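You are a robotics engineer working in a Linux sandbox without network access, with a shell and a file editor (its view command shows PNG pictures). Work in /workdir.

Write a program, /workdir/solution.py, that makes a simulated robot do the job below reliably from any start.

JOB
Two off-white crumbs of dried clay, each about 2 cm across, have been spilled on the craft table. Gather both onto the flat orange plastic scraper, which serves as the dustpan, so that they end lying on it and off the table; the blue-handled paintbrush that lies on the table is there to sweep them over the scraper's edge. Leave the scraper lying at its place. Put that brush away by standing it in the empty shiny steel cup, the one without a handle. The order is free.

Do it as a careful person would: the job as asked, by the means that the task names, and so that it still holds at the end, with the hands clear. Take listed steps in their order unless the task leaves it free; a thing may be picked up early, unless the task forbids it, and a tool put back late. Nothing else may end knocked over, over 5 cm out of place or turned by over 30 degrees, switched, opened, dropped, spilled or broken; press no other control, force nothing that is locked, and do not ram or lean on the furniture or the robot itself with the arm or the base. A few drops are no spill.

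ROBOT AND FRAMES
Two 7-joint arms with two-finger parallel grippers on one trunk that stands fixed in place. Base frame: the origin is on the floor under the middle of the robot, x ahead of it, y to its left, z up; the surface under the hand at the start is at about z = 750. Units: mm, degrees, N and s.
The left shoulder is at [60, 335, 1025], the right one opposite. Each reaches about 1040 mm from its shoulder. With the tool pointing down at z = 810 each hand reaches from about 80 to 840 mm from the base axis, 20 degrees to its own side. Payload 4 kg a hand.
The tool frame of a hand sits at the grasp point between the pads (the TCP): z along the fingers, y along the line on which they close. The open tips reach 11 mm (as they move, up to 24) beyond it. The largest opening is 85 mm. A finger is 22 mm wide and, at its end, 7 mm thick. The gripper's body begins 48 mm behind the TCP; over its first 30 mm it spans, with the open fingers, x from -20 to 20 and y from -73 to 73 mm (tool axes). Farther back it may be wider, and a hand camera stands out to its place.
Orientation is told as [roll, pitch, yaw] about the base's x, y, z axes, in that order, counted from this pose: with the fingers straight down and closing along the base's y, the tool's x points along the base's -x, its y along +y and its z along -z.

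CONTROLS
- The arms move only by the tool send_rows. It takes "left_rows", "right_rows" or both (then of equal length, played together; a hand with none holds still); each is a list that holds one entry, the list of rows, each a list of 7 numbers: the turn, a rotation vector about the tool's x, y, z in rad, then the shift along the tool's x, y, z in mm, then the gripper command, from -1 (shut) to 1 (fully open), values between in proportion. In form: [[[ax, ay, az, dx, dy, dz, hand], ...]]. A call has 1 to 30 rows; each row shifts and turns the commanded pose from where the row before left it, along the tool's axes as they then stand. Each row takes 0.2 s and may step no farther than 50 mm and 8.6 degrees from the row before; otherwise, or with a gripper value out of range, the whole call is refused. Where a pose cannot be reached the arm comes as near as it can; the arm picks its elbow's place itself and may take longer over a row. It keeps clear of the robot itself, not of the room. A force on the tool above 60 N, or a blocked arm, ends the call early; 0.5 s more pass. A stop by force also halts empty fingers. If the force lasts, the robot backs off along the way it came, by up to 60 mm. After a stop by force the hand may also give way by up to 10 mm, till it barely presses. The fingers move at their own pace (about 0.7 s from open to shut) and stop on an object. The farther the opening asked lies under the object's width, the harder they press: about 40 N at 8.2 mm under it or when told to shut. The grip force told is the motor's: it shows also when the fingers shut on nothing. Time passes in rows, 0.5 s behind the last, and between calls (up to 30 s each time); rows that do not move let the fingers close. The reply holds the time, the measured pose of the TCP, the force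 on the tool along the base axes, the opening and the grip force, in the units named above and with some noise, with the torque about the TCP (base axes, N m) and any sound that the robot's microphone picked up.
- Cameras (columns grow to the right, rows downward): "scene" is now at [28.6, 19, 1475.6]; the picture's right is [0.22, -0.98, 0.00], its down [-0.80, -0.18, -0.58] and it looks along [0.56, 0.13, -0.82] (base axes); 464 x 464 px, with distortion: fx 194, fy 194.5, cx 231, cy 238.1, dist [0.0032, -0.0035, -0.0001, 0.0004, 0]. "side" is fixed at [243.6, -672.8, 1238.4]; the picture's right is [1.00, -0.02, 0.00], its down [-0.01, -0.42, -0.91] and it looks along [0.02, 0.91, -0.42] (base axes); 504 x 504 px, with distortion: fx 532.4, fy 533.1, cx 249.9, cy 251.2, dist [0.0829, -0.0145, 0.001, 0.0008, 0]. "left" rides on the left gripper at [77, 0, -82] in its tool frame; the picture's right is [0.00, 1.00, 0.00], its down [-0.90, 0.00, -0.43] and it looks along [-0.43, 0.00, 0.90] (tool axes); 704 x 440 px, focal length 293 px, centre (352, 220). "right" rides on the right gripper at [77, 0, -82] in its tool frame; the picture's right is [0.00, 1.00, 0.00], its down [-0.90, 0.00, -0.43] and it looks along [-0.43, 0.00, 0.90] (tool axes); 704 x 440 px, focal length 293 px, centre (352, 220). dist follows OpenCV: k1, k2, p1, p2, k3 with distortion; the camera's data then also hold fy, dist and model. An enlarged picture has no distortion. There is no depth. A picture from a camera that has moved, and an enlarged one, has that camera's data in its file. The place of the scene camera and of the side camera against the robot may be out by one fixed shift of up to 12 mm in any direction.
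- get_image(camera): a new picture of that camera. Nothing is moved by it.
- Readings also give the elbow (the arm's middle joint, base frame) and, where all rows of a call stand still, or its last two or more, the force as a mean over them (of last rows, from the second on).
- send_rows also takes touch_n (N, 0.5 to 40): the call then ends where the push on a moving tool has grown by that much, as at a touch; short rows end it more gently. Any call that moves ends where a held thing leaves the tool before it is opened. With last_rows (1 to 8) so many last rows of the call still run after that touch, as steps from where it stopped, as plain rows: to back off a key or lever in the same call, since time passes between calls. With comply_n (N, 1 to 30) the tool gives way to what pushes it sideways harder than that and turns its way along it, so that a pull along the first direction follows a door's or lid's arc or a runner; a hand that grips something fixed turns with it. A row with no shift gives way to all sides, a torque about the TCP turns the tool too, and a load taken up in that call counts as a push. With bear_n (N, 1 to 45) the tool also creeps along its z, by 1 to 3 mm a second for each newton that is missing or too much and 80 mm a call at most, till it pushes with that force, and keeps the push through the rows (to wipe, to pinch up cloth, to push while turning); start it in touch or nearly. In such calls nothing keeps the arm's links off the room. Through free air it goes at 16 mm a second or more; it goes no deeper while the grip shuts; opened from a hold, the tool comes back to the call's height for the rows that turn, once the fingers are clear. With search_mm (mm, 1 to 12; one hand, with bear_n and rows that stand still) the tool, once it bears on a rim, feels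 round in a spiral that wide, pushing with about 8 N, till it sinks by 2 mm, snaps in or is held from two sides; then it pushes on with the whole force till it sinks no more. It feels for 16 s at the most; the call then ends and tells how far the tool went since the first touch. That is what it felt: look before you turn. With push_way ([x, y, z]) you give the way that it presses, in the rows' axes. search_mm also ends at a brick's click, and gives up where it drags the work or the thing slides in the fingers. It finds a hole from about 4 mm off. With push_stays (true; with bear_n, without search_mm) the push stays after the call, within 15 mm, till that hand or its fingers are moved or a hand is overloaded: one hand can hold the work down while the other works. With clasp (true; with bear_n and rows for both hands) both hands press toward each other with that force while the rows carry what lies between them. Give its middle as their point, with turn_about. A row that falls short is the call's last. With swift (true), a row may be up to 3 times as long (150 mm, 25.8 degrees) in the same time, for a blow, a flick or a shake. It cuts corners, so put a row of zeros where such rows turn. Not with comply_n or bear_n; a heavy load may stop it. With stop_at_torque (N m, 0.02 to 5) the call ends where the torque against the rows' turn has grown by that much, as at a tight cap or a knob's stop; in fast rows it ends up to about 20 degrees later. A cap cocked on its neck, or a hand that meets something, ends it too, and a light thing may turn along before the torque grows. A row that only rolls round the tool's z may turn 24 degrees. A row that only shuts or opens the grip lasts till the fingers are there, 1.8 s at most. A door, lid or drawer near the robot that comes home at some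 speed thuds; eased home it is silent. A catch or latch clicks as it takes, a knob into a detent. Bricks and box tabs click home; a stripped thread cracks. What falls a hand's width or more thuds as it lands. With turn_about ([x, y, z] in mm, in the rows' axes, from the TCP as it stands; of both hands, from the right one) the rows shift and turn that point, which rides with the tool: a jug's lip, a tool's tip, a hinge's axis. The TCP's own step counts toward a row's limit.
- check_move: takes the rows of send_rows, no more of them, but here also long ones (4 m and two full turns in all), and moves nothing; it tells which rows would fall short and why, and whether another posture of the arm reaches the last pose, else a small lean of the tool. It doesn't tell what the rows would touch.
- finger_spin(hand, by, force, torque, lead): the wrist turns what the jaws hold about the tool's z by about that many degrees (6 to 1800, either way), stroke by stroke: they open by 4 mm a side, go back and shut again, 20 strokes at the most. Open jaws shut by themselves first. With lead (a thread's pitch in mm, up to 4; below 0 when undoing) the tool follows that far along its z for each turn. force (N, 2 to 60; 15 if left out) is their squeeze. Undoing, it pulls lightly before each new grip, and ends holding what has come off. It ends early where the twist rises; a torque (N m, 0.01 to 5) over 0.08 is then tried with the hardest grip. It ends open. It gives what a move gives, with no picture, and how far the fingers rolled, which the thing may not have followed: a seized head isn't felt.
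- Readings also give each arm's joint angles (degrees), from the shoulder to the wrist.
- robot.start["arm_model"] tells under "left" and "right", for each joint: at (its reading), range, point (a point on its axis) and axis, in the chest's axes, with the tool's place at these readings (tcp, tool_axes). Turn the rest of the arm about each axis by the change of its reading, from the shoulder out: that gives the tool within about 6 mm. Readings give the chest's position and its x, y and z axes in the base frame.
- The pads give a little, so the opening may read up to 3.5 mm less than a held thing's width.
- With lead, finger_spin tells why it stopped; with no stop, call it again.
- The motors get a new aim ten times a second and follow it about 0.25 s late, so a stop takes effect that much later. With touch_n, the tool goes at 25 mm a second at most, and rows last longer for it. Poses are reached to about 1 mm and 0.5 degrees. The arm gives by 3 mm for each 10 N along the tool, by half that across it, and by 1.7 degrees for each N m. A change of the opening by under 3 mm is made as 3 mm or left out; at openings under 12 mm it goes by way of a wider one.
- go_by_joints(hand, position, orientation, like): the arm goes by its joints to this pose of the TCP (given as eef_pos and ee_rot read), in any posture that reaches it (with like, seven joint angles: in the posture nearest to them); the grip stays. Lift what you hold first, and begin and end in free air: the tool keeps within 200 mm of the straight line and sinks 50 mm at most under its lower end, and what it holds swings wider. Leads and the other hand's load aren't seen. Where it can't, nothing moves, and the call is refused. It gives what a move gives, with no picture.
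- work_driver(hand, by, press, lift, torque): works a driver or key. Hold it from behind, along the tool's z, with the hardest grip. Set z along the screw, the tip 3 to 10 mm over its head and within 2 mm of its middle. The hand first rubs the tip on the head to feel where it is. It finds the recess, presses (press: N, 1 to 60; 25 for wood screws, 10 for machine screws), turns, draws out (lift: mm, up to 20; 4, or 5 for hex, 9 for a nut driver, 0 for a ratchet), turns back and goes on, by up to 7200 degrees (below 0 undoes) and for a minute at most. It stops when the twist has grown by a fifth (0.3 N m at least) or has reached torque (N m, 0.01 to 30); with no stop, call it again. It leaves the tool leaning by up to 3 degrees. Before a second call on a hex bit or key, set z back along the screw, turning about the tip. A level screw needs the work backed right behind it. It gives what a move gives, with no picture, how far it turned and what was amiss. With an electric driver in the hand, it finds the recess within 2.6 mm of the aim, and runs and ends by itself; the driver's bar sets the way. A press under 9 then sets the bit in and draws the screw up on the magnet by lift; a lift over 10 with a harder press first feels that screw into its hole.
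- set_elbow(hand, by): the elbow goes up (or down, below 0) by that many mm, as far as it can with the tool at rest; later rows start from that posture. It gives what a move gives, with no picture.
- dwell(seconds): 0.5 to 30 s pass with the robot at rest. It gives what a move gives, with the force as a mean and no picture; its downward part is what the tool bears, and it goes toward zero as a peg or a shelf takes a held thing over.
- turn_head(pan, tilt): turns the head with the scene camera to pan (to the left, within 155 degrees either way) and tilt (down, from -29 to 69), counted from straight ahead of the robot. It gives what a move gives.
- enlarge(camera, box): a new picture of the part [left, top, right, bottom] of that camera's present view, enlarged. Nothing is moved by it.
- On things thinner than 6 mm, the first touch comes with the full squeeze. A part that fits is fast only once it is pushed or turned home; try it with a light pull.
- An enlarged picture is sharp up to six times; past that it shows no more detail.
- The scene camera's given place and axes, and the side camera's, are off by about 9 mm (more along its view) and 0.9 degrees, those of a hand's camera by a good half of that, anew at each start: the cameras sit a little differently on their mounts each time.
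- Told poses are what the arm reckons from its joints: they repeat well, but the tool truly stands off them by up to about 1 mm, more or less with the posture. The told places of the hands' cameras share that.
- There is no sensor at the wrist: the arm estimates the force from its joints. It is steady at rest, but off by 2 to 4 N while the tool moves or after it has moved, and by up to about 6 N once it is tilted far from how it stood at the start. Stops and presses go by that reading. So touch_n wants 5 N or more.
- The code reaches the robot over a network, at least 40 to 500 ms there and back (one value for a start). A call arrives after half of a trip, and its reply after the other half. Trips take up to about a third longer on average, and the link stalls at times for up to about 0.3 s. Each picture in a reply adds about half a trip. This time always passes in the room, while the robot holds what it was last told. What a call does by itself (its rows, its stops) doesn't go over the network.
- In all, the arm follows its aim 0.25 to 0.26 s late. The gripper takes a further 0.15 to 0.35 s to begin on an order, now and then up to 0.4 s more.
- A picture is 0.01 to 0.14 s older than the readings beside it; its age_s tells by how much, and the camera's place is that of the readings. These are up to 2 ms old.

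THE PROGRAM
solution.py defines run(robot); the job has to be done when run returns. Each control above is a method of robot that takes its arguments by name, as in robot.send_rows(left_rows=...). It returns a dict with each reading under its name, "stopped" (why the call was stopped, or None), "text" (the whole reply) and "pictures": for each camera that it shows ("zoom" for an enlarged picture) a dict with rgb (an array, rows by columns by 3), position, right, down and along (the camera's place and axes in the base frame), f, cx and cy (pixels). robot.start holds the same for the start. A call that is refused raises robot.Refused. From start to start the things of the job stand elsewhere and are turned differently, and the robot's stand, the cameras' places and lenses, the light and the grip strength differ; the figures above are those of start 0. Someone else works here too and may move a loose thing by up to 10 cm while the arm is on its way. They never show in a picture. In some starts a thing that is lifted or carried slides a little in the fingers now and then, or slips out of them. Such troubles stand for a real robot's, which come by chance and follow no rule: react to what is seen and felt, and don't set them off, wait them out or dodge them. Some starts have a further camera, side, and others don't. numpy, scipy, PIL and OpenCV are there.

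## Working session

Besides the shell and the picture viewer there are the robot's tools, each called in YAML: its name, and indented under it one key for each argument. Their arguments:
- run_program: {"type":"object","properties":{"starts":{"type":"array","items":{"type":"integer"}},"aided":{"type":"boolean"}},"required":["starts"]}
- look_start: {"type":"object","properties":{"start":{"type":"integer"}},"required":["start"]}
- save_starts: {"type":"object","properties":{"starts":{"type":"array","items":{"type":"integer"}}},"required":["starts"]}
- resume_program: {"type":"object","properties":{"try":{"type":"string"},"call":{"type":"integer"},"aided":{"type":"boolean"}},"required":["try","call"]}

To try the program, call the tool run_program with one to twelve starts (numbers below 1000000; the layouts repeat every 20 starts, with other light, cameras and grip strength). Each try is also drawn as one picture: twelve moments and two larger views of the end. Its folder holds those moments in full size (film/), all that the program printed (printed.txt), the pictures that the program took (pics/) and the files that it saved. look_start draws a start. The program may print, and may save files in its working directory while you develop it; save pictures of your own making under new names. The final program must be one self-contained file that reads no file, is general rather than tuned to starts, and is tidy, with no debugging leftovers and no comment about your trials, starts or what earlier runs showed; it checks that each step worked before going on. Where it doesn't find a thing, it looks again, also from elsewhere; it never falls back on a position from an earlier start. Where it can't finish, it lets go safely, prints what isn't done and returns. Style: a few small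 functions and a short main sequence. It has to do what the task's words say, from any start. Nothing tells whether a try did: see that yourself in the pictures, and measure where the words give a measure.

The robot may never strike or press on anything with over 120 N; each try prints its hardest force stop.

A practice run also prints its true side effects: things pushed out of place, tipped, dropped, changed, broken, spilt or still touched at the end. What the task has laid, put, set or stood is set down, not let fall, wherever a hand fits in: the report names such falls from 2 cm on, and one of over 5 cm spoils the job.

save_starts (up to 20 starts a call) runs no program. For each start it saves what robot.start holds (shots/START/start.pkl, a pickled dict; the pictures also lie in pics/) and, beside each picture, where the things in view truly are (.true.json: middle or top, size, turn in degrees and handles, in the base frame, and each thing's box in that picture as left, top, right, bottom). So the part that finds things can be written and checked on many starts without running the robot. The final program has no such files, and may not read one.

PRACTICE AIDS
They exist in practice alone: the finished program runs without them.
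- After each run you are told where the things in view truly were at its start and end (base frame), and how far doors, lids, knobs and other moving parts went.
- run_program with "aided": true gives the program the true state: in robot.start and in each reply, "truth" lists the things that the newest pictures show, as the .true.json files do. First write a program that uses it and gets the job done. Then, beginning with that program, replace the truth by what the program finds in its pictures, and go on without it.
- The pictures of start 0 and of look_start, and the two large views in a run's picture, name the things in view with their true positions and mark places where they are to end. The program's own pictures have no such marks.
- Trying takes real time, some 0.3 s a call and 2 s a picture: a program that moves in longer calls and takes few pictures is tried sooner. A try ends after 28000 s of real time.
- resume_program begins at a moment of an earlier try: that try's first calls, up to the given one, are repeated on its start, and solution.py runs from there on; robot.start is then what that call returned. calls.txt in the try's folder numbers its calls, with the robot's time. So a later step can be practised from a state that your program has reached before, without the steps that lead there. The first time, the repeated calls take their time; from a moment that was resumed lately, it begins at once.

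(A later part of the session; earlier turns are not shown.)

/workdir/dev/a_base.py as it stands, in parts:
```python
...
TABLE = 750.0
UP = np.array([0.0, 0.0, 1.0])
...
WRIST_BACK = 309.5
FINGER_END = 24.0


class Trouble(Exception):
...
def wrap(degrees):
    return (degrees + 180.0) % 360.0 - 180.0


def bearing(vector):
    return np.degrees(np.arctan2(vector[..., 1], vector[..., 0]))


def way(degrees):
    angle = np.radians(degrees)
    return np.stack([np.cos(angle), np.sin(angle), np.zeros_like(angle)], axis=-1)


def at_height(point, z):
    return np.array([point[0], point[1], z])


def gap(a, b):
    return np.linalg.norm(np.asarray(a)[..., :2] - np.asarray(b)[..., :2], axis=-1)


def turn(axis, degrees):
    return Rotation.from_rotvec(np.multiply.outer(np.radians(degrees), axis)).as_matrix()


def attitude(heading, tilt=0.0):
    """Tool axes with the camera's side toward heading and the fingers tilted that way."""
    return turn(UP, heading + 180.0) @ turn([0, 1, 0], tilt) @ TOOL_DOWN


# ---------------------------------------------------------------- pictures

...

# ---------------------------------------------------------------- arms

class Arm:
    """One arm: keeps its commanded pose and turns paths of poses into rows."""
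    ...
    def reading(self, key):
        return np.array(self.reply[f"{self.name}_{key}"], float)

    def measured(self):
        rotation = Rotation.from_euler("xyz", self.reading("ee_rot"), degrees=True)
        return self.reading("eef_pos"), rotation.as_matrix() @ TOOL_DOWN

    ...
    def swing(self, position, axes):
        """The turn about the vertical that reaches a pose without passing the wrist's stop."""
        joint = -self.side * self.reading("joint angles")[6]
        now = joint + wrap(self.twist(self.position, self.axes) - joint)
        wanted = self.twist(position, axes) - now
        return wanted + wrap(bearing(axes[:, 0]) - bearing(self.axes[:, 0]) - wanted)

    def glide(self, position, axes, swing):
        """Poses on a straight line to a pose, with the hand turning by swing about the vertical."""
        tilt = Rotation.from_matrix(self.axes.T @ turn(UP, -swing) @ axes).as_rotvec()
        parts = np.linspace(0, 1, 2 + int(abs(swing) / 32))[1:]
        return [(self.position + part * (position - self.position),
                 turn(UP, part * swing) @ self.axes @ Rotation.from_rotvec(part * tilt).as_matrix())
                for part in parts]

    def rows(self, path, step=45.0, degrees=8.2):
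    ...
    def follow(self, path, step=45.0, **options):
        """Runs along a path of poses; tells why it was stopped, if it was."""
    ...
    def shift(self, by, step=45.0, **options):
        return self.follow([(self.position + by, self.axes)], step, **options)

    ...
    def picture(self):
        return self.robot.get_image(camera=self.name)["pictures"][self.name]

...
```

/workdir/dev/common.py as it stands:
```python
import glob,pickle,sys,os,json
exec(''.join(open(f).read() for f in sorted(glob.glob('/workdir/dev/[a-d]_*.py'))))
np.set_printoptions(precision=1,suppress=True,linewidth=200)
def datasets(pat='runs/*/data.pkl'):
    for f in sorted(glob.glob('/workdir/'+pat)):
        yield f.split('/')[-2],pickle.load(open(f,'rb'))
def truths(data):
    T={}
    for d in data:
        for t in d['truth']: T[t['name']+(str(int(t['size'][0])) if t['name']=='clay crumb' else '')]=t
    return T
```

```bash
cd /workdir && python - <<'E'
s=open('dev/a_base.py').read()
i=s.index('# ---------------------------------------------------------------- pictures'); j=s.index('# ---------------------------------------------------------------- arms')
s=s[:i]+s[j:]
open('dev/a_base.py','w').write(s)
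E
cat > dev/b_see.py <<'E'


# ---------------------------------------------------------------- seeing

class View:
    """A picture with its camera's place, corrected by what is known of the camera's mount."""

    def __init__(self, picture, mount):
        self.image = np.log(picture["rgb"].astype(np.float32) + 10)
        self.axes = np.stack([picture[k] for k in ("right", "down", "along")], axis=1)
        self.position = picture["position"] + self.axes @ mount[:3]
        self.axes = self.axes @ turn(UP, mount[3])
        self.focal = picture["f"]
        self.centre = np.array([picture["cx"], picture["cy"]]) - 0.5

    def pixel(self, points):
        local = (points - self.position) @ self.axes
        return self.centre + self.focal * local[..., :2] / np.maximum(local[..., 2:], 1.0)

    def point(self, pixels, z):
        slope = (np.asarray(pixels, float) - self.centre) / self.focal
        ray = slope @ self.axes[:, :2].T + self.axes[:, 2]
        return self.position + ray * (z - self.position[2]) / ray[..., 2:]

    def sees(self, points, margin=4):
        pixels = self.pixel(points)
        return ((pixels > margin) & (pixels < np.array(self.image.shape[1::-1]) - margin)).all(-1)

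    def colours(self, points):
        """Log colours at an array of points."""
        pixels = self.pixel(points).reshape(-1, points.shape[-2], 2).astype(np.float32)
        found = cv2.remap(self.image, pixels, None, cv2.INTER_LINEAR, borderMode=cv2.BORDER_REPLICATE)
        return found.reshape(points.shape)

    def from_above(self, z, cell=1.0):
        """A grid of points at one height under the camera, and its colours."""
        middle, half = self.point(self.centre, z), 0.95 * (self.position[2] - z)
        grid = plane(*(np.arange(v - half, v + half, cell) for v in middle[:2]), z)
        return grid, cv2.GaussianBlur(self.colours(grid), (0, 0), 0.8)


def plane(xs, ys, z):
    return np.stack(np.broadcast_arrays(xs[:, None], ys[None, :], z), axis=-1)


def discs(view, z, weights, inner, outer, cell):
    """Round things at height z: (strength, middle), by the colour step from inner to outer ring."""
    grid, colours = view.from_above(z, cell)
    shade = colours @ np.float32(weights)
    steps = [np.roll(shade, np.rint(spoke * inner).astype(int), (0, 1))
             - np.roll(shade, np.rint(spoke * outer).astype(int), (0, 1))
             for spoke in way(np.arange(0, 360, 18))[:, :2] / cell]
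    strength = cv2.GaussianBlur(np.sort(steps, axis=0)[1:8].mean(axis=0), (0, 0), 0.8)
    strength[~view.sees(grid, 12)] = 0
    found = []
    for _ in range(8):
        peak = np.unravel_index(strength.argmax(), strength.shape)
        if strength[peak] < 0.02:
            break
        near = gap(grid, grid[peak]) < outer + 2
        weight = np.maximum(strength[near] - 0.6 * strength[peak], 0)
        found.append((float(strength[peak]), weight @ grid[near] / weight.sum()))
        strength[near] = 0
    return found


def see_crumbs(view):
    return discs(view, TABLE + 7, (0, 0, 1), 5.0, 11.0, 1.0)


def see_cups(view):
    return discs(view, CUP_TOP, (-1, 0, 0), CUP_RADIUS - 4.5, CUP_RADIUS + 3.5, 1.5)
E
python - <<'E'
s=open('/workdir/dev/a_base.py').read()
s=s.replace("FINGER_END = 24.0\n","FINGER_END = 24.0\nCUP_TOP, CUP_RADIUS = TABLE + 90, 41.0\n")
open('/workdir/dev/a_base.py','w').write(s)
E
cat > dev/t7.py <<'E'
exec(open('dev/common.py').read())
import time
for n,data in datasets():
    T=truths(data); C=[np.array(T[k]['centre']) for k in T if 'crumb' in k and 'tissue' not in k]; U=np.array(T['steel tool cup']['centre'])
    t0=time.time(); tr=[];fa=[];ct=[];cf=[]
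    for d in data:
        if d['tag']!='survey': continue
        v=View(d['pic'],np.zeros(4))
        for s,p in see_crumbs(v):
            k=int(np.argmin([gap(p,c) for c in C]))
            (tr if gap(p,C[k])<22 else fa).append((k,s,p))
        for s,p in see_cups(v): (ct if gap(p,U)<22 else cf).append((s,p))
    far=T['patterned mug']['centre'][0]+20
    print(n,'%.1fs'%(time.time()-t0),[['%.2f'%s for k,s,p in tr if k==j] for j in(0,1)],'false',['%.2f(%d,%d)'%(s,p[0],p[1]) for k,s,p in sorted(fa,key=lambda a:-a[1]) if p[0]<far and abs(p[1])<450][:4])
    print('     cup',['%.2f'%s for s,p in ct],'false',['%.2f(%d,%d)'%(s,p[0],p[1]) for s,p in sorted(cf,key=lambda a:-a[0])[:3]])
E
python dev/t7.py
```

```text
010_start1 4.5s [['0.42', '0.45'], ['0.47', '0.46']] false ['0.22(570,376)', '0.22(558,308)', '0.21(524,210)', '0.19(578,437)']
     cup ['0.57', '0.34'] false ['0.08(620,-40)', '0.08(619,-55)', '0.07(661,-734)']
010_start10 4.8s [['0.43', '0.49'], []] false ['0.27(208,-255)', '0.25(499,374)', '0.17(497,441)', '0.15(137,-399)']
     cup ['0.51', '0.96'] false ['0.22(533,357)', '0.10(533,348)', '0.08(558,143)']
010_start16 4.4s [[], ['0.44', '0.22']] false ['0.20(557,391)', '0.17(149,-394)', '0.15(133,-374)', '0.15(543,441)']
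     cup ['0.32', '0.43'] false ['0.08(621,-40)', '0.07(212,724)', '0.06(604,-33)']
010_start2 5.0s [['0.43', '0.46'], ['0.43', '0.36']] false ['0.15(578,305)', '0.15(206,73)', '0.12(214,-72)', '0.12(513,226)']
     cup ['0.55', '0.50'] false ['0.18(584,455)', '0.11(598,272)', '0.09(618,-8)']
010_start5 5.4s [['0.50', '0.56'], []] false ['0.45(417,211)', '0.25(200,-227)', '0.23(180,437)', '0.14(424,175)']
     cup ['0.32', '0.71'] false ['0.19(536,453)', '0.09(561,269)', '0.06(490,561)']
010_start9 3.8s [['0.50', '0.48'], []] false ['0.36(170,438)', '0.15(196,436)', '0.15(205,427)', '0.12(154,-378)']
     cup ['0.38', '0.30'] false ['0.16(586,451)', '0.09(618,-12)', '0.07(622,34)']
011_start20 3.1s [['0.47', '0.57'], ['0.37', '0.47']] false ['0.44(475,231)', '0.15(490,329)', '0.14(486,197)', '0.14(173,-343)']
     cup ['0.38', '0.52'] false ['0.09(611,3)', '0.08(616,42)', '0.07(544,453)']
011_start23 3.2s [['0.50', '0.50'], ['0.52', '0.47']] false ['0.28(512,379)', '0.27(464,198)', '0.21(480,193)', '0.19(481,151)']
     cup ['0.31', '0.88'] false ['0.20(543,363)', '0.12(541,352)', '0.11(568,202)']
011_start24 4.8s [['0.46', '0.47'], []] false ['0.16(174,-402)', '0.12(511,213)', '0.11(159,-356)', '0.09(159,301)']
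     cup ['0.46', '0.95'] false ['0.15(585,456)', '0.09(599,272)', '0.09(618,-7)']
011_start26 4.7s [['0.45', '0.47'], ['0.47', '0.40']] false ['0.42(260,-201)', '0.30(201,-236)', '0.20(496,397)', '0.18(479,277)']
     cup ['0.42', '0.79'] false ['0.18(535,413)', '0.13(537,415)', '0.10(562,242)']
011_start27 5.2s [['0.48', '0.43'], ['0.36', '0.46']] false ['0.42(569,188)', '0.26(576,150)', '0.23(177,437)', '0.20(633,441)']
     cup ['0.42', '0.28'] false ['0.07(641,231)', '0.06(566,524)', '0.04(666,286)']
011_start28 5.0s [[], ['0.14']] false ['0.47(513,196)', '0.26(525,151)', '0.16(577,274)', '0.16(210,-81)']
     cup ['0.50', '0.48'] false ['0.30(588,450)', '0.13(600,268)', '0.08(544,434)']
011_start31 4.8s [['0.53', '0.48'], []] false ['0.26(577,-20)', '0.24(574,369)', '0.20(574,436)', '0.17(221,-230)']
     cup ['0.43', '0.47'] false ['0.16(592,354)', '0.11(604,194)', '0.06(619,-34)']
011_start32 4.4s [['0.52', '0.44'], ['0.52', '0.56']] false ['0.26(628,199)', '0.20(633,442)', '0.18(620,233)', '0.16(212,230)']
     cup ['0.45'] false ['0.06(563,528)', '0.05(560,155)', '0.05(209,-471)']
011_start33 3.9s [['0.50', '0.41'], ['0.07']] false ['0.22(553,273)', '0.21(630,442)', '0.17(219,74)', '0.13(106,-417)']
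     cup ['0.42', '0.10'] false ['0.06(563,530)', '0.03(584,396)', '0.03(639,231)']
011_start34 4.9s [['0.51', '0.48'], []] false ['0.24(612,196)', '0.15(217,71)', '0.14(631,393)', '0.13(129,-377)']
     cup ['0.44', '0.10'] false ['0.10(649,368)', '0.06(573,495)', '0.06(546,155)']
011_start35 2.8s [['0.51', '0.52'], ['0.10']] false ['0.21(583,438)', '0.14(212,-73)', '0.14(216,73)', '0.13(122,-422)']
     cup ['0.21', '0.40'] false ['0.31(600,400)', '0.11(611,233)', '0.08(602,417)']
011_start37 4.8s [['0.49', '0.53'], []] false ['0.27(157,438)', '0.23(199,-244)', '0.23(458,375)', '0.20(486,381)']
     cup ['0.48', '0.07'] false ['0.22(530,458)', '0.11(204,344)', '0.09(558,275)']
```

```bash
cd /workdir && python - <<'E'
s=open('/workdir/dev/a_base.py').read()
s=s.replace("CUP_TOP, CUP_RADIUS = TABLE + 90, 41.0\n","""CUP_TOP, CUP_RADIUS = TABLE + 90, 41.0
BRUSH_LENGTH, HEAD_LENGTH, BRUSH_RADIUS = 175.0, 38.0, 4.2
# The scraper's half width at each depth behind its edge.
SCRAPER = np.array([(0, 23.7), (4, 23.7), (13.5, 19.1), (26.5, 8.8), (40.5, 7.2), (74, 9.4),
                    (92.5, 7.6), (97, 0)])
""")
s=s.replace('''def turn(axis''','''class Pose:
    """A place on the table with a heading; depth runs along the heading, side to its left."""

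    def __init__(self, point, heading):
        self.point, self.heading = at_height(point, TABLE), float(heading)

    def at(self, depth, side=0.0, height=0.0):
        return (self.point + np.multiply.outer(depth, way(self.heading))
                + np.multiply.outer(side, way(self.heading + 90)) + height * UP)

    def local(self, points):
        offset = points - self.point
        return offset @ way(self.heading), offset @ way(self.heading + 90)


def turn(axis''')
open('/workdir/dev/a_base.py','w').write(s)
E
cat >> dev/b_see.py <<'E'


def see_brushes(view):
    """A lying brush: (strength, pose at the handle's end, heading toward the bristles)."""
    grid, colours = view.from_above(TABLE + BRUSH_RADIUS)
    blueness = colours[..., 2] - colours[..., 0]
    blue = (blueness - cv2.blur(blueness, (41, 41)) > 0.3) & (blueness > 0) & view.sees(grid)
    count, labels, stats, _ = cv2.connectedComponentsWithStats(
        cv2.dilate(blue.astype(np.uint8), np.ones((5, 5))))
    found = []
    for label in range(1, count):
        points = grid[(labels == label) & blue] if stats[label, 4] > 600 else []
        if len(points) < 300:
            continue
        line = Pose(points.mean(axis=0), bearing(np.linalg.eigh(np.cov(points[:, :2].T))[1][:, 1]))
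        along, across = line.local(points)
        if abs(np.ptp(along) - (BRUSH_LENGTH - HEAD_LENGTH)) > 16 or across.std() > 3.5:
            continue
        ends = [Pose(line.at(along.max()), line.heading), Pose(line.at(along.min()), line.heading + 180)]
        heads = [streak(view, end) for end in ends]
        end = ends[int(np.argmax(heads))]
        found.append((abs(heads[0] - heads[1]), Pose(end.at(HEAD_LENGTH - BRUSH_LENGTH), end.heading)))
    return found


def streak(view, line):
    """How much a line of the brush head's length stands out from the table beside it."""
    left, middle, right = view.colours(np.stack(
        [line.at(np.arange(4, HEAD_LENGTH - 3), side, BRUSH_RADIUS) for side in (8, 0, -8)]))
    return float(np.minimum(np.abs(middle - left), np.abs(middle - right)).max(axis=1).mean())


def see_scrapers(view):
    """The scraper: (strength, pose at the middle of its edge, heading toward the handle)."""
    cell = 2.0
    grid, colours = view.from_above(TABLE + 2, cell)
    disc = cv2.getStructuringElement(cv2.MORPH_ELLIPSE, (17, 17))
    orange = cv2.morphologyEx(colours[..., 0] - colours[..., 1], cv2.MORPH_TOPHAT, disc)
    orange = np.clip(orange / 0.1, 0, 1) * view.sees(grid)
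    patch = plane(*[np.arange(-30, 31) * cell] * 2, TABLE)
    guesses = []
    for heading in range(0, 360, 8):
        margin = scraper_margin(Pose(-48 * way(heading), heading), patch)
        inside, around = margin > 0, (margin < -2) & (margin > -10)
        match = cv2.filter2D(orange, -1, inside / inside.sum() - around / around.sum())
        peak = np.unravel_index(match.argmax(), match.shape)
        guesses.append((match[peak], Pose(grid[peak] - 48 * way(heading), heading)))
    strength, guess = max(guesses, key=lambda entry: entry[0])
    return [fit_scraper(view, guess)] if strength > 0.4 else []


def scraper_margin(scraper, points):
    """How far points lie inside the scraper's outline; below zero outside it."""
    depth, side = scraper.local(points)
    inward = 0.85 * (np.interp(depth, *SCRAPER.T) - np.abs(side))
    ends = np.minimum(depth, SCRAPER[-1, 0] - depth)
    return np.where((inward < 0) & (ends < 0), -np.hypot(inward, ends), np.minimum(inward, ends))


def fit_scraper(view, guess):
    """Lays the scraper's outline on the picture's edges: (share of it that shows, pose)."""
    depths, across = np.arange(4.0, 96, 3), np.arange(-21.0, 22, 2)
    widths = np.interp(depths, *SCRAPER.T)
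    outline = np.concatenate([depths + 1j * widths, depths - 1j * widths, 2 + 1j * across]) - 40
    normals = np.concatenate([1j + 0 * depths, -1j + 0 * depths, -1 + 0 * across])
    pairs = np.stack([outline - 1.3 * normals, outline + 1.3 * normals])
    best = np.array([*guess.at(40)[:2], guess.heading])
    offsets = np.mgrid[-4:5, -4:5, -4:5].reshape(3, -1).T
    for step in (1.5, 0.35):
        trials = best + step * offsets
        spots = (pairs * np.exp(1j * np.radians(trials[:, 2, None, None]))
                 + (trials[:, 0] + 1j * trials[:, 1])[:, None, None])
        colours = view.colours(np.stack([spots.real, spots.imag, TABLE + 2 + 0 * spots.real], -1))
        contrast = (colours[:, 0] - colours[:, 1]) @ np.float32([1.0, -0.7, -0.3])
        scores = (contrast / (np.abs(contrast) + 0.15)).mean(axis=1)
        best = trials[scores.argmax()]
    shown = float(np.mean(contrast[scores.argmax()] > 0.03))
    return shown, Pose(Pose(best, best[2]).at(-40), best[2])
E
cat > dev/t8.py <<'E'
exec(open('dev/common.py').read())
import time
for n,data in datasets():
    T=truths(data); b=T['blue paintbrush']; s=T['orange plastic scraper']
    B=Pose(np.array(b['centre'])-87.5*way(b['yaw']),b['yaw']); S=Pose(np.array(s['centre'])-48.5*way(s['yaw']),s['yaw'])
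    t0=time.time(); ob=[];os_=[]
    for d in data:
        if d['tag']!='survey': continue
        v=View(d['pic'],np.zeros(4))
        for k,p in see_brushes(v): ob.append('%.2f:%.0f,%.0f,%.1f'%(k,*B.local(p.at(87.5))-np.array([87.5,0]),wrap(p.heading-B.heading)))
        for k,p in see_scrapers(v): os_.append('%.2f:%.0f,%.0f,%.1f'%(k,*S.local(p.point),wrap(p.heading-S.heading)))
    print(n,'%.1fs'%(time.time()-t0),'B',*ob,' | S',*os_)
E
python dev/t8.py
```

```text
010_start1 3.1s B 0.16:-8,0,-0.2  | S 0.44:715,10,-5.7 0.44:-142,-391,33.6 0.62:562,-395,-178.7 0.35:514,-405,-172.1 1.00:-2,1,-0.2 1.00:-2,2,-0.2
010_start10 4.0s B 0.27:3,8,0.6 0.13:6,12,0.5  | S 0.62:-748,268,-164.6 0.44:197,512,-165.7 0.36:-350,340,-156.6 0.54:-463,293,16.7 0.50:10,3,1.1 1.00:3,7,1.5
010_start16 2.9s B 0.38:5,3,0.0 0.35:-9,1,-0.7  | S 0.71:25,-787,-166.8 0.48:-146,319,-49.3 0.31:-64,-350,104.9 0.96:13,-8,0.3 0.62:-146,305,112.4 1.00:-2,8,-0.3
010_start2 4.3s B 0.35:-1,3,-1.1 0.44:-5,-2,-1.0  | S 0.38:-177,725,62.8 0.36:-35,660,140.4 0.37:-20,646,136.9 1.00:0,-6,-0.9 1.00:5,-13,-0.5
010_start5 3.6s B 0.53:-7,-3,-0.1  | S 0.62:-69,-799,-77.0 0.30:-311,195,-145.0 0.38:-185,-419,-60.5 0.99:-3,-1,0.8 0.51:-330,-24,111.4 1.00:3,-2,0.5
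010_start9 4.0s B 0.33:-7,1,-1.2 0.41:-14,-0,-0.4  | S 0.44:-2,-446,-107.7 0.79:-1,-1,-1.0 0.93:-4,0,0.2 0.29:-643,439,-142.7 0.46:21,-14,121.0
011_start20 2.9s B 0.19:-4,-1,0.4  | S 0.48:723,-11,-149.1 0.36:697,-30,-143.9 0.32:683,-40,-143.5 0.99:1,-0,0.2 1.00:5,1,-0.3
011_start23 5.1s B 0.40:4,-2,0.5  | S 0.61:435,-905,-49.2 0.52:24,18,-117.7 0.35:164,-598,-39.2 0.39:166,-611,-34.7 1.00:-0,3,-0.2 1.00:-0,4,0.2
011_start24 5.0s B 0.30:-2,1,-0.0 0.37:-7,-3,0.1  | S 0.64:281,-989,-163.2 0.35:-209,8,-141.5 0.32:-109,-586,-67.7 0.30:-109,-577,-69.0 1.00:-4,4,0.7 1.00:-5,3,0.7
011_start26 4.5s B 0.38:3,-2,1.1 0.05:1,1,1.1  | S 0.57:215,944,112.0 0.36:315,551,118.1 0.35:311,554,117.4 1.00:4,5,-0.6 1.00:5,1,-0.6
011_start27 5.1s B 0.31:1,0,0.0  | S 0.55:-1087,317,-12.3 0.29:-487,228,72.7 0.40:-407,303,-98.1 1.00:-2,0,0.3 0.58:0,3,1.4
011_start28 3.6s B 0.27:2,-7,0.0  | S 0.36:571,-200,117.2 0.37:-65,-515,-33.2 0.32:550,-184,-139.5 1.00:-9,-2,0.0 0.45:-65,-541,35.8 1.00:-4,2,-0.3
011_start31 3.8s B 0.50:-6,1,-0.2  | S 0.54:377,921,-168.1 0.43:240,-167,-101.3 0.31:316,450,-87.6 0.33:315,452,-87.6 1.00:3,-3,0.3 1.00:4,-1,0.0
011_start32 5.1s B 0.33:-9,-3,-0.6 0.31:-14,-7,-0.5  | S 0.27:-816,-457,31.1 0.85:-4,4,-1.0 0.35:-758,-420,-147.0 0.38:-780,9,-33.1 0.98:-7,-2,-0.3 0.96:-12,-7,-0.6
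011_start33 5.1s B 0.50:-4,-1,0.2 0.49:11,-3,-0.5  | S 0.36:701,-664,-114.3 0.39:287,-572,69.4 0.64:326,-571,109.4 0.90:-3,-5,-0.9 1.00:-6,-3,-0.5
011_start34 5.1s B 0.42:5,-9,-0.6  | S 0.50:1007,-193,100.6 0.49:-83,-217,-174.9 0.49:949,18,-89.2 0.27:523,-246,103.1 1.00:-5,1,0.7 1.00:-3,1,0.3
011_start35 5.2s B 0.41:-5,-10,-1.4 0.46:-5,-5,-0.6  | S 0.46:-1000,367,70.3 1.00:4,3,-0.1 0.45:-557,418,126.9 0.33:-246,208,-177.2 1.00:7,3,-0.1 1.00:11,2,0.2
011_start37 4.0s B 0.26:5,1,-0.3  | S 0.69:168,752,90.9 0.31:366,-582,87.9 0.50:168,410,-70.0 1.00:-6,0,0.5 0.45:277,-70,-82.9 0.99:1,-5,0.1
```

```bash
cd /workdir && cat >> dev/b_see.py <<'E'


def steepest_drop(profile):
    drop = np.maximum(-np.diff(profile), 0) ** 2
    near = np.abs(np.arange(len(drop)) - drop.argmax()) <= 3
    return 0.5 + np.average(np.flatnonzero(near), weights=drop[near] + 1e-9)


def camera_mount(pictures, position, axes):
    """The hand camera's shift and roll, from where the open fingertips stand in its pictures."""
    light = np.max([picture["rgb"].mean(axis=2) for picture in pictures], axis=0)
    middle, seen = light.shape[1] // 2, []
    for side in (-1, 1):
        half = light[:, middle + 60 * side::side]
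        inner = steepest_drop(half[260:350, :100].min(axis=0))
        top = 235 + steepest_drop(half[235:330, int(inner):int(inner) + 25].min(axis=1))
        seen += [middle + side * (60 + inner), top]
    corners = position + np.concatenate([FINGER_CORNERS * (1, -1, 1), FINGER_CORNERS]) @ axes.T

    def misfit(mount):
        return View(pictures[-1], mount).pixel(corners)[[0, 1, 2, 3], [0, 1, 0, 1]] - seen

    mount = least_squares(misfit, np.zeros(4)).x
    return mount if np.abs(mount).max() < 16 else np.zeros(4)
E
python - <<'E'
s=open('/workdir/dev/a_base.py').read()
s=s.replace("FINGER_END = 24.0\n","""FINGER_END = 24.0
# The points of an open finger that a hand's camera shows innermost and topmost (tool axes).
FINGER_CORNERS = np.array([(-7.0, 42.6, 9.0), (8.0, 46.0, 10.0)])
""")
open('/workdir/dev/a_base.py','w').write(s)
E
cat > dev/t9.py <<'E'
exec(open('dev/common.py').read())
# gather pixel observations of truth points
if not os.path.exists('dev/obs.pkl'):
  OBS=[]
  for n,data in datasets():
    T=truths(data); b=T['blue paintbrush']; s=T['orange plastic scraper']
    B=Pose(np.array(b['centre'])-87.5*way(b['yaw']),b['yaw']); S=Pose(np.array(s['centre'])-48.5*way(s['yaw']),s['yaw'])
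    C=[np.array(T[k]['centre']) for k in T if 'clay crumb' in k]
    for h in('left','right'):
        D=[d for d in data if d['hand']==h]; o=[]
        for d in D:
            v=View(d['pic'],np.zeros(4)); pic=dict(d['pic'],rgb=np.zeros((2,2,3),np.uint8))
            for k,p in see_brushes(v):
                for x in(0,137): o.append((pic,d['tag'],'B%d'%x,v.pixel(p.at(x,0,4.2) if x else p.at(x,0,4.2)),B.at(x,0,4.2)))
            for k,p in see_scrapers(v):
                if k>.85 and gap(p.point,S.point)<25: o.append((pic,d['tag'],'S',v.pixel(p.at(40,0,2)),S.at(40,0,2)))
            for k,p in see_crumbs(v):
                for c in C:
                    if gap(p,c)<20 and k>.3: o.append((pic,d['tag'],'C',v.pixel(p),at_height(c,757)))
        Sv=[d for d in D if d['tag']=='survey']
        OBS.append((n,h,[d['pic'] for d in Sv],Sv[-1]['pose'],o))
  pickle.dump(OBS,open('dev/obs.pkl','wb'))
OBS=pickle.load(open('dev/obs.pkl','rb'))
def errs(verbose=False,use=True):
    E=[]
    for n,h,pics,pose,o in OBS:
        m=camera_mount([dict(p,rgb=p['rgb']) for p in pics],*pose) if use else np.zeros(4)
        e=[]
        for pic,tag,k,px,P in o:
            v=View(pic,m); d=v.point(px,P[2])-P; r=v.axes[:,0]; f=np.cross(UP,r)
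            e.append((d@r,d@f,tag=='close',k=='S',k=='C'))
        E+=e
        if verbose: print(n,h,m,len(e),np.mean(e,0)[:2],np.std(e,0)[:2])
    return np.array(E)
for use in(False,True):
    E=errs(use,use)
    for c in(0,1):
        k=E[:,2]==c; print('close' if c else 'survey',E[k,:2].mean(0),E[k,:2].std(0))
E
python dev/t9.py
```

```text
survey [ 0.7 -1.3] [4.3 5.1]
close [ 1.1 -1.3] [4.2 4.6]
010_start1 left [ 2.6  0.3 -3.  -1. ] 14 [-1.1 -0.5] [1.  1.4]
010_start1 right [ 1.6 -2.3 -2.6 -0.3] 15 [ 0.9 -0.1] [1.2 1.9]
010_start10 left [-5.2 -0.   3.7 -0.4] 5 [0.1 0.9] [1.  0.8]
010_start10 right [-5.8 -2.2  3.8  0.4] 12 [2.8 0.8] [2.4 1.8]
010_start16 left [0. 0. 0. 0.] 8 [ 2.4 -1.4] [5.6 6. ]
010_start16 right [-0.9 -2.8 -1.6 -0.3] 11 [-0.3 -3.8] [0.8 2.2]
010_start2 left [-1.1  2.7 -3.1 -0.5] 9 [-0.4 -2.4] [0.6 1. ]
010_start2 right [ 1.1 -6.9  7.4 -0.1] 11 [-0.5 -0.1] [1.7 1.1]
010_start5 left [ 2.3  4.1 -7.3  0.2] 13 [0.3 0.4] [0.9 1.6]
010_start5 right [ 2.1  1.7 -8.9  0.1] 9 [-1.9  1.5] [2.1 1.1]
010_start9 left [ 0.9  5.9 -6.6 -0.2] 13 [-1.8 -0.2] [2.1 2.6]
010_start9 right [-2.3  0.7 -4.5 -3.4] 13 [-0.9 -4.5] [5.4 4.4]
011_start20 left [0. 0. 0. 0.] 15 [  4.8 -11.7] [5.3 3.6]
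011_start20 right [-0.8  2.  -7.9  0.5] 17 [-1.2  2.2] [2.1 1.9]
011_start23 left [ 2.7 -2.2  2.9  0.3] 10 [ 1.1 -1.7] [1.8 1.8]
011_start23 right [ 1.3 -1.2 -2.5  0.3] 13 [0.4 0.3] [2.2 2.2]
011_start24 left [ 0.3  4.3 -8.6  0.4] 7 [-0.3 -0.5] [1.2 2.5]
011_start24 right [-2.4 -3.4 -6.7  0.3] 11 [ 0.6 -2. ] [0.9 1.5]
011_start26 left [-2.5 -2.3 -7.8  0.8] 18 [-2.1 -2.3] [1.  1.9]
011_start26 right [-5.6  1.5  7.3 -0.2] 8 [ 1.6 -0.7] [0.5 0.8]
011_start27 left [ 2.8  4.9 -5.6  0.2] 8 [-0.6 -2. ] [1.2 1.1]
011_start27 right [  5.  -10.   -9.7  15. ] 12 [20.6  4.6] [23.4 25.3]
011_start28 left [-2.3  3.3  4.4  0.1] 7 [-0.2  2. ] [1.1 1.4]
011_start28 right [ 6.  -1.4 -7.1 -0.1] 7 [-1.   1.2] [1.5 0.9]
011_start31 left [ 1.5  4.5  4.9 -0.1] 6 [ 1.4 -0.6] [2.6 2. ]
011_start31 right [-3.7 -1.6 -6.1 -0.1] 13 [ 0.9 -1.3] [0.7 2. ]
011_start32 left [ 0.8 -0.8  0.3 -0.4] 6 [1.1 0.6] [0.8 1.1]
011_start32 right [0. 0. 0. 0.] 11 [0.8 6.4] [3.8 6.5]
011_start33 left [-1.9  2.2 -2.8  0.2] 8 [ 1.4 -1. ] [0.9 1.4]
011_start33 right [ -3.5 -12.7  -7.7   6.9] 10 [ 7.7 14.7] [12.9 11.3]
011_start34 left [ 4.3 -5.6 -1.6  0.3] 4 [-0.2 -2.3] [0.6 1.4]
011_start34 right [0. 0. 0. 0.] 10 [-1.1 -5.9] [1.4 1.1]
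011_start35 left [ 2.1 -7.3  2.8  2.8] 5 [ 0.3 11.7] [5.4 4.8]
011_start35 right [-0.9 -4.4  1.7  0. ] 9 [2.2 0.9] [1.8 1.6]
011_start37 left [-9.  -1.6 -4.3 -0.1] 12 [-2.5  0.8] [0.9 0.7]
011_start37 right [-0.5 -1.8 -5.1 -0.2] 13 [-1.  -2.3] [1.3 1. ]
survey [1.9 0.3] [8.2 7.6]
close [ 0.4 -0.6] [5.6 6.5]
```

```bash
cd /workdir && cat > dev/t10.py <<'E'
exec(open('dev/common.py').read())
OBS=pickle.load(open('dev/obs.pkl','rb')); ims=[]
for n,h,pics,pose,o in OBS:
    if (n[9:],h[0]) in(('16','l'),('9','r'),('20','l'),('27','r'),('32','r'),('33','r'),('34','r'),('35','l')):
        ims.append(np.max([p['rgb'] for p in pics],0)[230:370,180:524])
cv2.imwrite('dev/m1.png',np.vstack([np.hstack(ims[i:i+4]) for i in range(0,8,4)])[...,::-1])
E
python dev/t10.py
```

```text
(no output)
```

View /workdir/dev/m1.png

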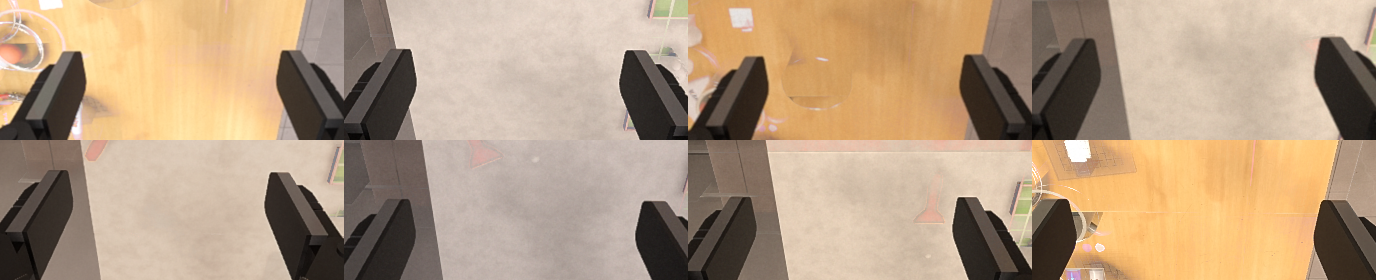

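```bash
cd /workdir && python - <<'E'
s=open('dev/b_see.py').read()
i=s.index('def steepest_drop'); j=s.index('def camera_mount')
s=s[:i]+'''def first_dark(profile):
    """Where a brightness profile falls to its darkest level, to a fraction of a pixel."""
    dark = np.argmax(profile < 1.4 * profile.min() + 8)
    drop = np.maximum(-np.diff(profile), 0) ** 2 + 1e-9
    near = np.flatnonzero(np.abs(np.arange(len(drop)) - dark + 1.5) < 3)
    return 0.5 + np.average(near, weights=drop[near])


'''+s[j:]
s=s.replace('steepest_drop','first_dark')
s=s.replace('''    light = np.max([picture["rgb"].mean(axis=2) for picture in pictures], axis=0)
''','''    light = np.max([cv2.blur(p["rgb"].mean(axis=2), (1, 1)) for p in pictures], axis=0)
''').replace('cv2.blur(p["rgb"].mean(axis=2), (1, 1))','p["rgb"].mean(axis=2)')
open('dev/b_see.py','w').write(s)
E
python dev/t9.py | awk 'NR<3 || /start(9|16|20|27|32|33|34|35) / || /^(survey|close)/'
cat >> dev/t9.py <<'E'
for k,nm in((3,'S'),(4,'C')):
    for c in (0,1):
        q=(E[:,k]==1)&(E[:,2]==c); print(nm,c,E[q,:2].mean(0),E[q,:2].std(0))
def f(x):
    FINGER_CORNERS[0,2]=x[0]; FINGER_CORNERS[1,0]=x[1]
    return errs()[:,:2].ravel()
r=least_squares(f,[9.,8.],diff_step=0.02,loss='soft_l1',max_nfev=6); print(r.x); f(r.x); E=errs()
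for k,nm in((3,'S'),(4,'C')):
    for c in (0,1):
        q=(E[:,k]==1)&(E[:,2]==c); print(nm,c,E[q,:2].mean(0),E[q,:2].std(0))
E
python dev/t9.py | tail -9
```

```text
survey [ 0.7 -1.3] [4.3 5.1]
close [ 1.1 -1.3] [4.2 4.6]
010_start16 left [-8.6 -1.8 -6.9 -1.6] 8 [-6.9  2.3] [4.3 5. ]
010_start16 right [ 1.  -1.7  3.5 -0.2] 11 [ 2.  -5.6] [1.6 1.5]
010_start9 left [0. 0. 0. 0.] 13 [-1.6  5.1] [2.5 2.1]
010_start9 right [ 1.  -1.2 -0.8 -0.2] 13 [ 4.4 -2.4] [1.4 3.3]
011_start20 left [-6.5 -5.8 -7.2 -2.3] 15 [-3.4 -5.9] [6.4 5.4]
011_start20 right [0. 0. 0. 0.] 17 [0.4 1.8] [2.5 2.1]
011_start27 left [0. 0. 0. 0.] 8 [-2.6  1.7] [2.2 1.6]
011_start27 right [ 2.2  4.7 10.2  0.4] 12 [ 3.  -4.6] [2.1 1.8]
011_start32 left [0. 0. 0. 0.] 6 [ 0.5 -0.1] [1.5 0.9]
011_start32 right [0. 0. 0. 0.] 11 [0.8 6.4] [3.8 6.5]
011_start33 left [0. 0. 0. 0.] 8 [2.7 1.5] [1.  0.3]
011_start33 right [-1.9 -1.6 11.1 -0.4] 10 [ 3.4 -3.4] [2.1 1.5]
011_start34 left [0. 0. 0. 0.] 4 [-4.7 -8. ] [0.5 1.4]
011_start34 right [ 3.9 -4.2 -1.7 -0.1] 10 [ 2.8 -1.4] [1.3 1.3]
011_start35 left [ 3.6 -2.6 12.5 -0.2] 5 [-0.9 -0.2] [1.5 1.3]
011_start35 right [-0.9 -4.4  1.7  0. ] 9 [2.2 0.9] [1.8 1.6]
survey [ 0.7 -0.6] [3.8 4.5]
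close [ 0.7 -0.6] [4.5 3.8]
S 0 [ 1.2 -0.6] [2.7 4.4]
S 1 [ 0.3 -0.8] [3.5 2.6]
C 0 [ 0.5 -1.1] [3.6 2.8]
C 1 [ 0.4 -0.6] [3.7 3. ]
[9.2 9.6]
S 0 [1.  0.7] [2.4 3.8]
S 1 [0.  0.3] [3.1 2.2]
C 0 [ 0.2 -0.3] [3.2 2.5]
C 1 [0.1 0.2] [3.1 2.7]
```

```bash
cd /workdir && python - <<'E'
s=open('dev/b_see.py').read()
i=s.index('def first_dark'); j=s.index('def camera_mount')
s=s[:i]+'''def steepest_drop(profile):
    drop = np.maximum(-np.diff(profile), 0) ** 2 + 1e-9
    near = np.flatnonzero(np.abs(np.arange(len(drop)) - drop.argmax()) <= 3)
    return 0.5 + np.average(near, weights=drop[near])


'''+s[j:]
s=s.replace('first_dark','steepest_drop')
open('dev/b_see.py','w').write(s)
E
mkdir -p old && for d in runs/01[01]_*; do mv $d/data.pkl old/$(basename $d).pkl; done; rm dev/obs.pkl
cat > dev/e8.py <<'E'
import pickle
def run(robot):
    arms=[Arm(robot,n) for n in('left','right')]
    data=[]
    def go(a,p,R): 
        p=np.array(p,float); path=a.glide(p,R,a.swing(p,R))
        c=robot.check_move(**{a.name+'_rows':[a.rows(path,400,40)]})['text']
        if 'every row' not in c: print('CHK',a.name,p.round(),c[:400])
        s=a.follow(path)
        if s: print('STOP',a.name,p.round(),s,a.position.round(),a.reading('joint angles'),a.reply['text'][:200])
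    def snap(a,tag):
        o=robot.get_image(camera=a.name); data.append(dict(hand=a.name,tag=tag,pic=o['pictures'][a.name],truth=o['truth'],pose=a.measured(),width=float(a.reading('width'))))
    for a in arms:
        go(a,[395,400*a.side,1025],attitude(0,25)); snap(a,'survey')
    for a in arms:
        for y in(240,80):
            go(a,[395,y*a.side,1025],attitude(0,25)); snap(a,'survey')
        T={}
        for d in data:
            for t in d['truth']: T[t['name'],str(t.get('size'))]=t
        for k,t in T.items():
            P=np.array(t['centre'])
            if k[0] in('clay crumb','orange plastic scraper') and gap(P,a.shoulder)<690:
                for rel in (-70,50):
                    az=bearing(P-a.shoulder)+rel; p=at_height(P-way(az)*50,880)
                    if gap(p,a.shoulder)<240 or gap(p,a.shoulder)>690: continue
                    go(a,p,attitude(az,6)); snap(a,'close')
                    if k[0]=='clay crumb': break
        a.shift(UP*100)
        go(a,[300,560*a.side,1060],attitude(0))
    pickle.dump(data,open('data.pkl','wb'))
E
cat dev/a_base.py dev/e8.py > solution.py
```

```text
(no output)
```

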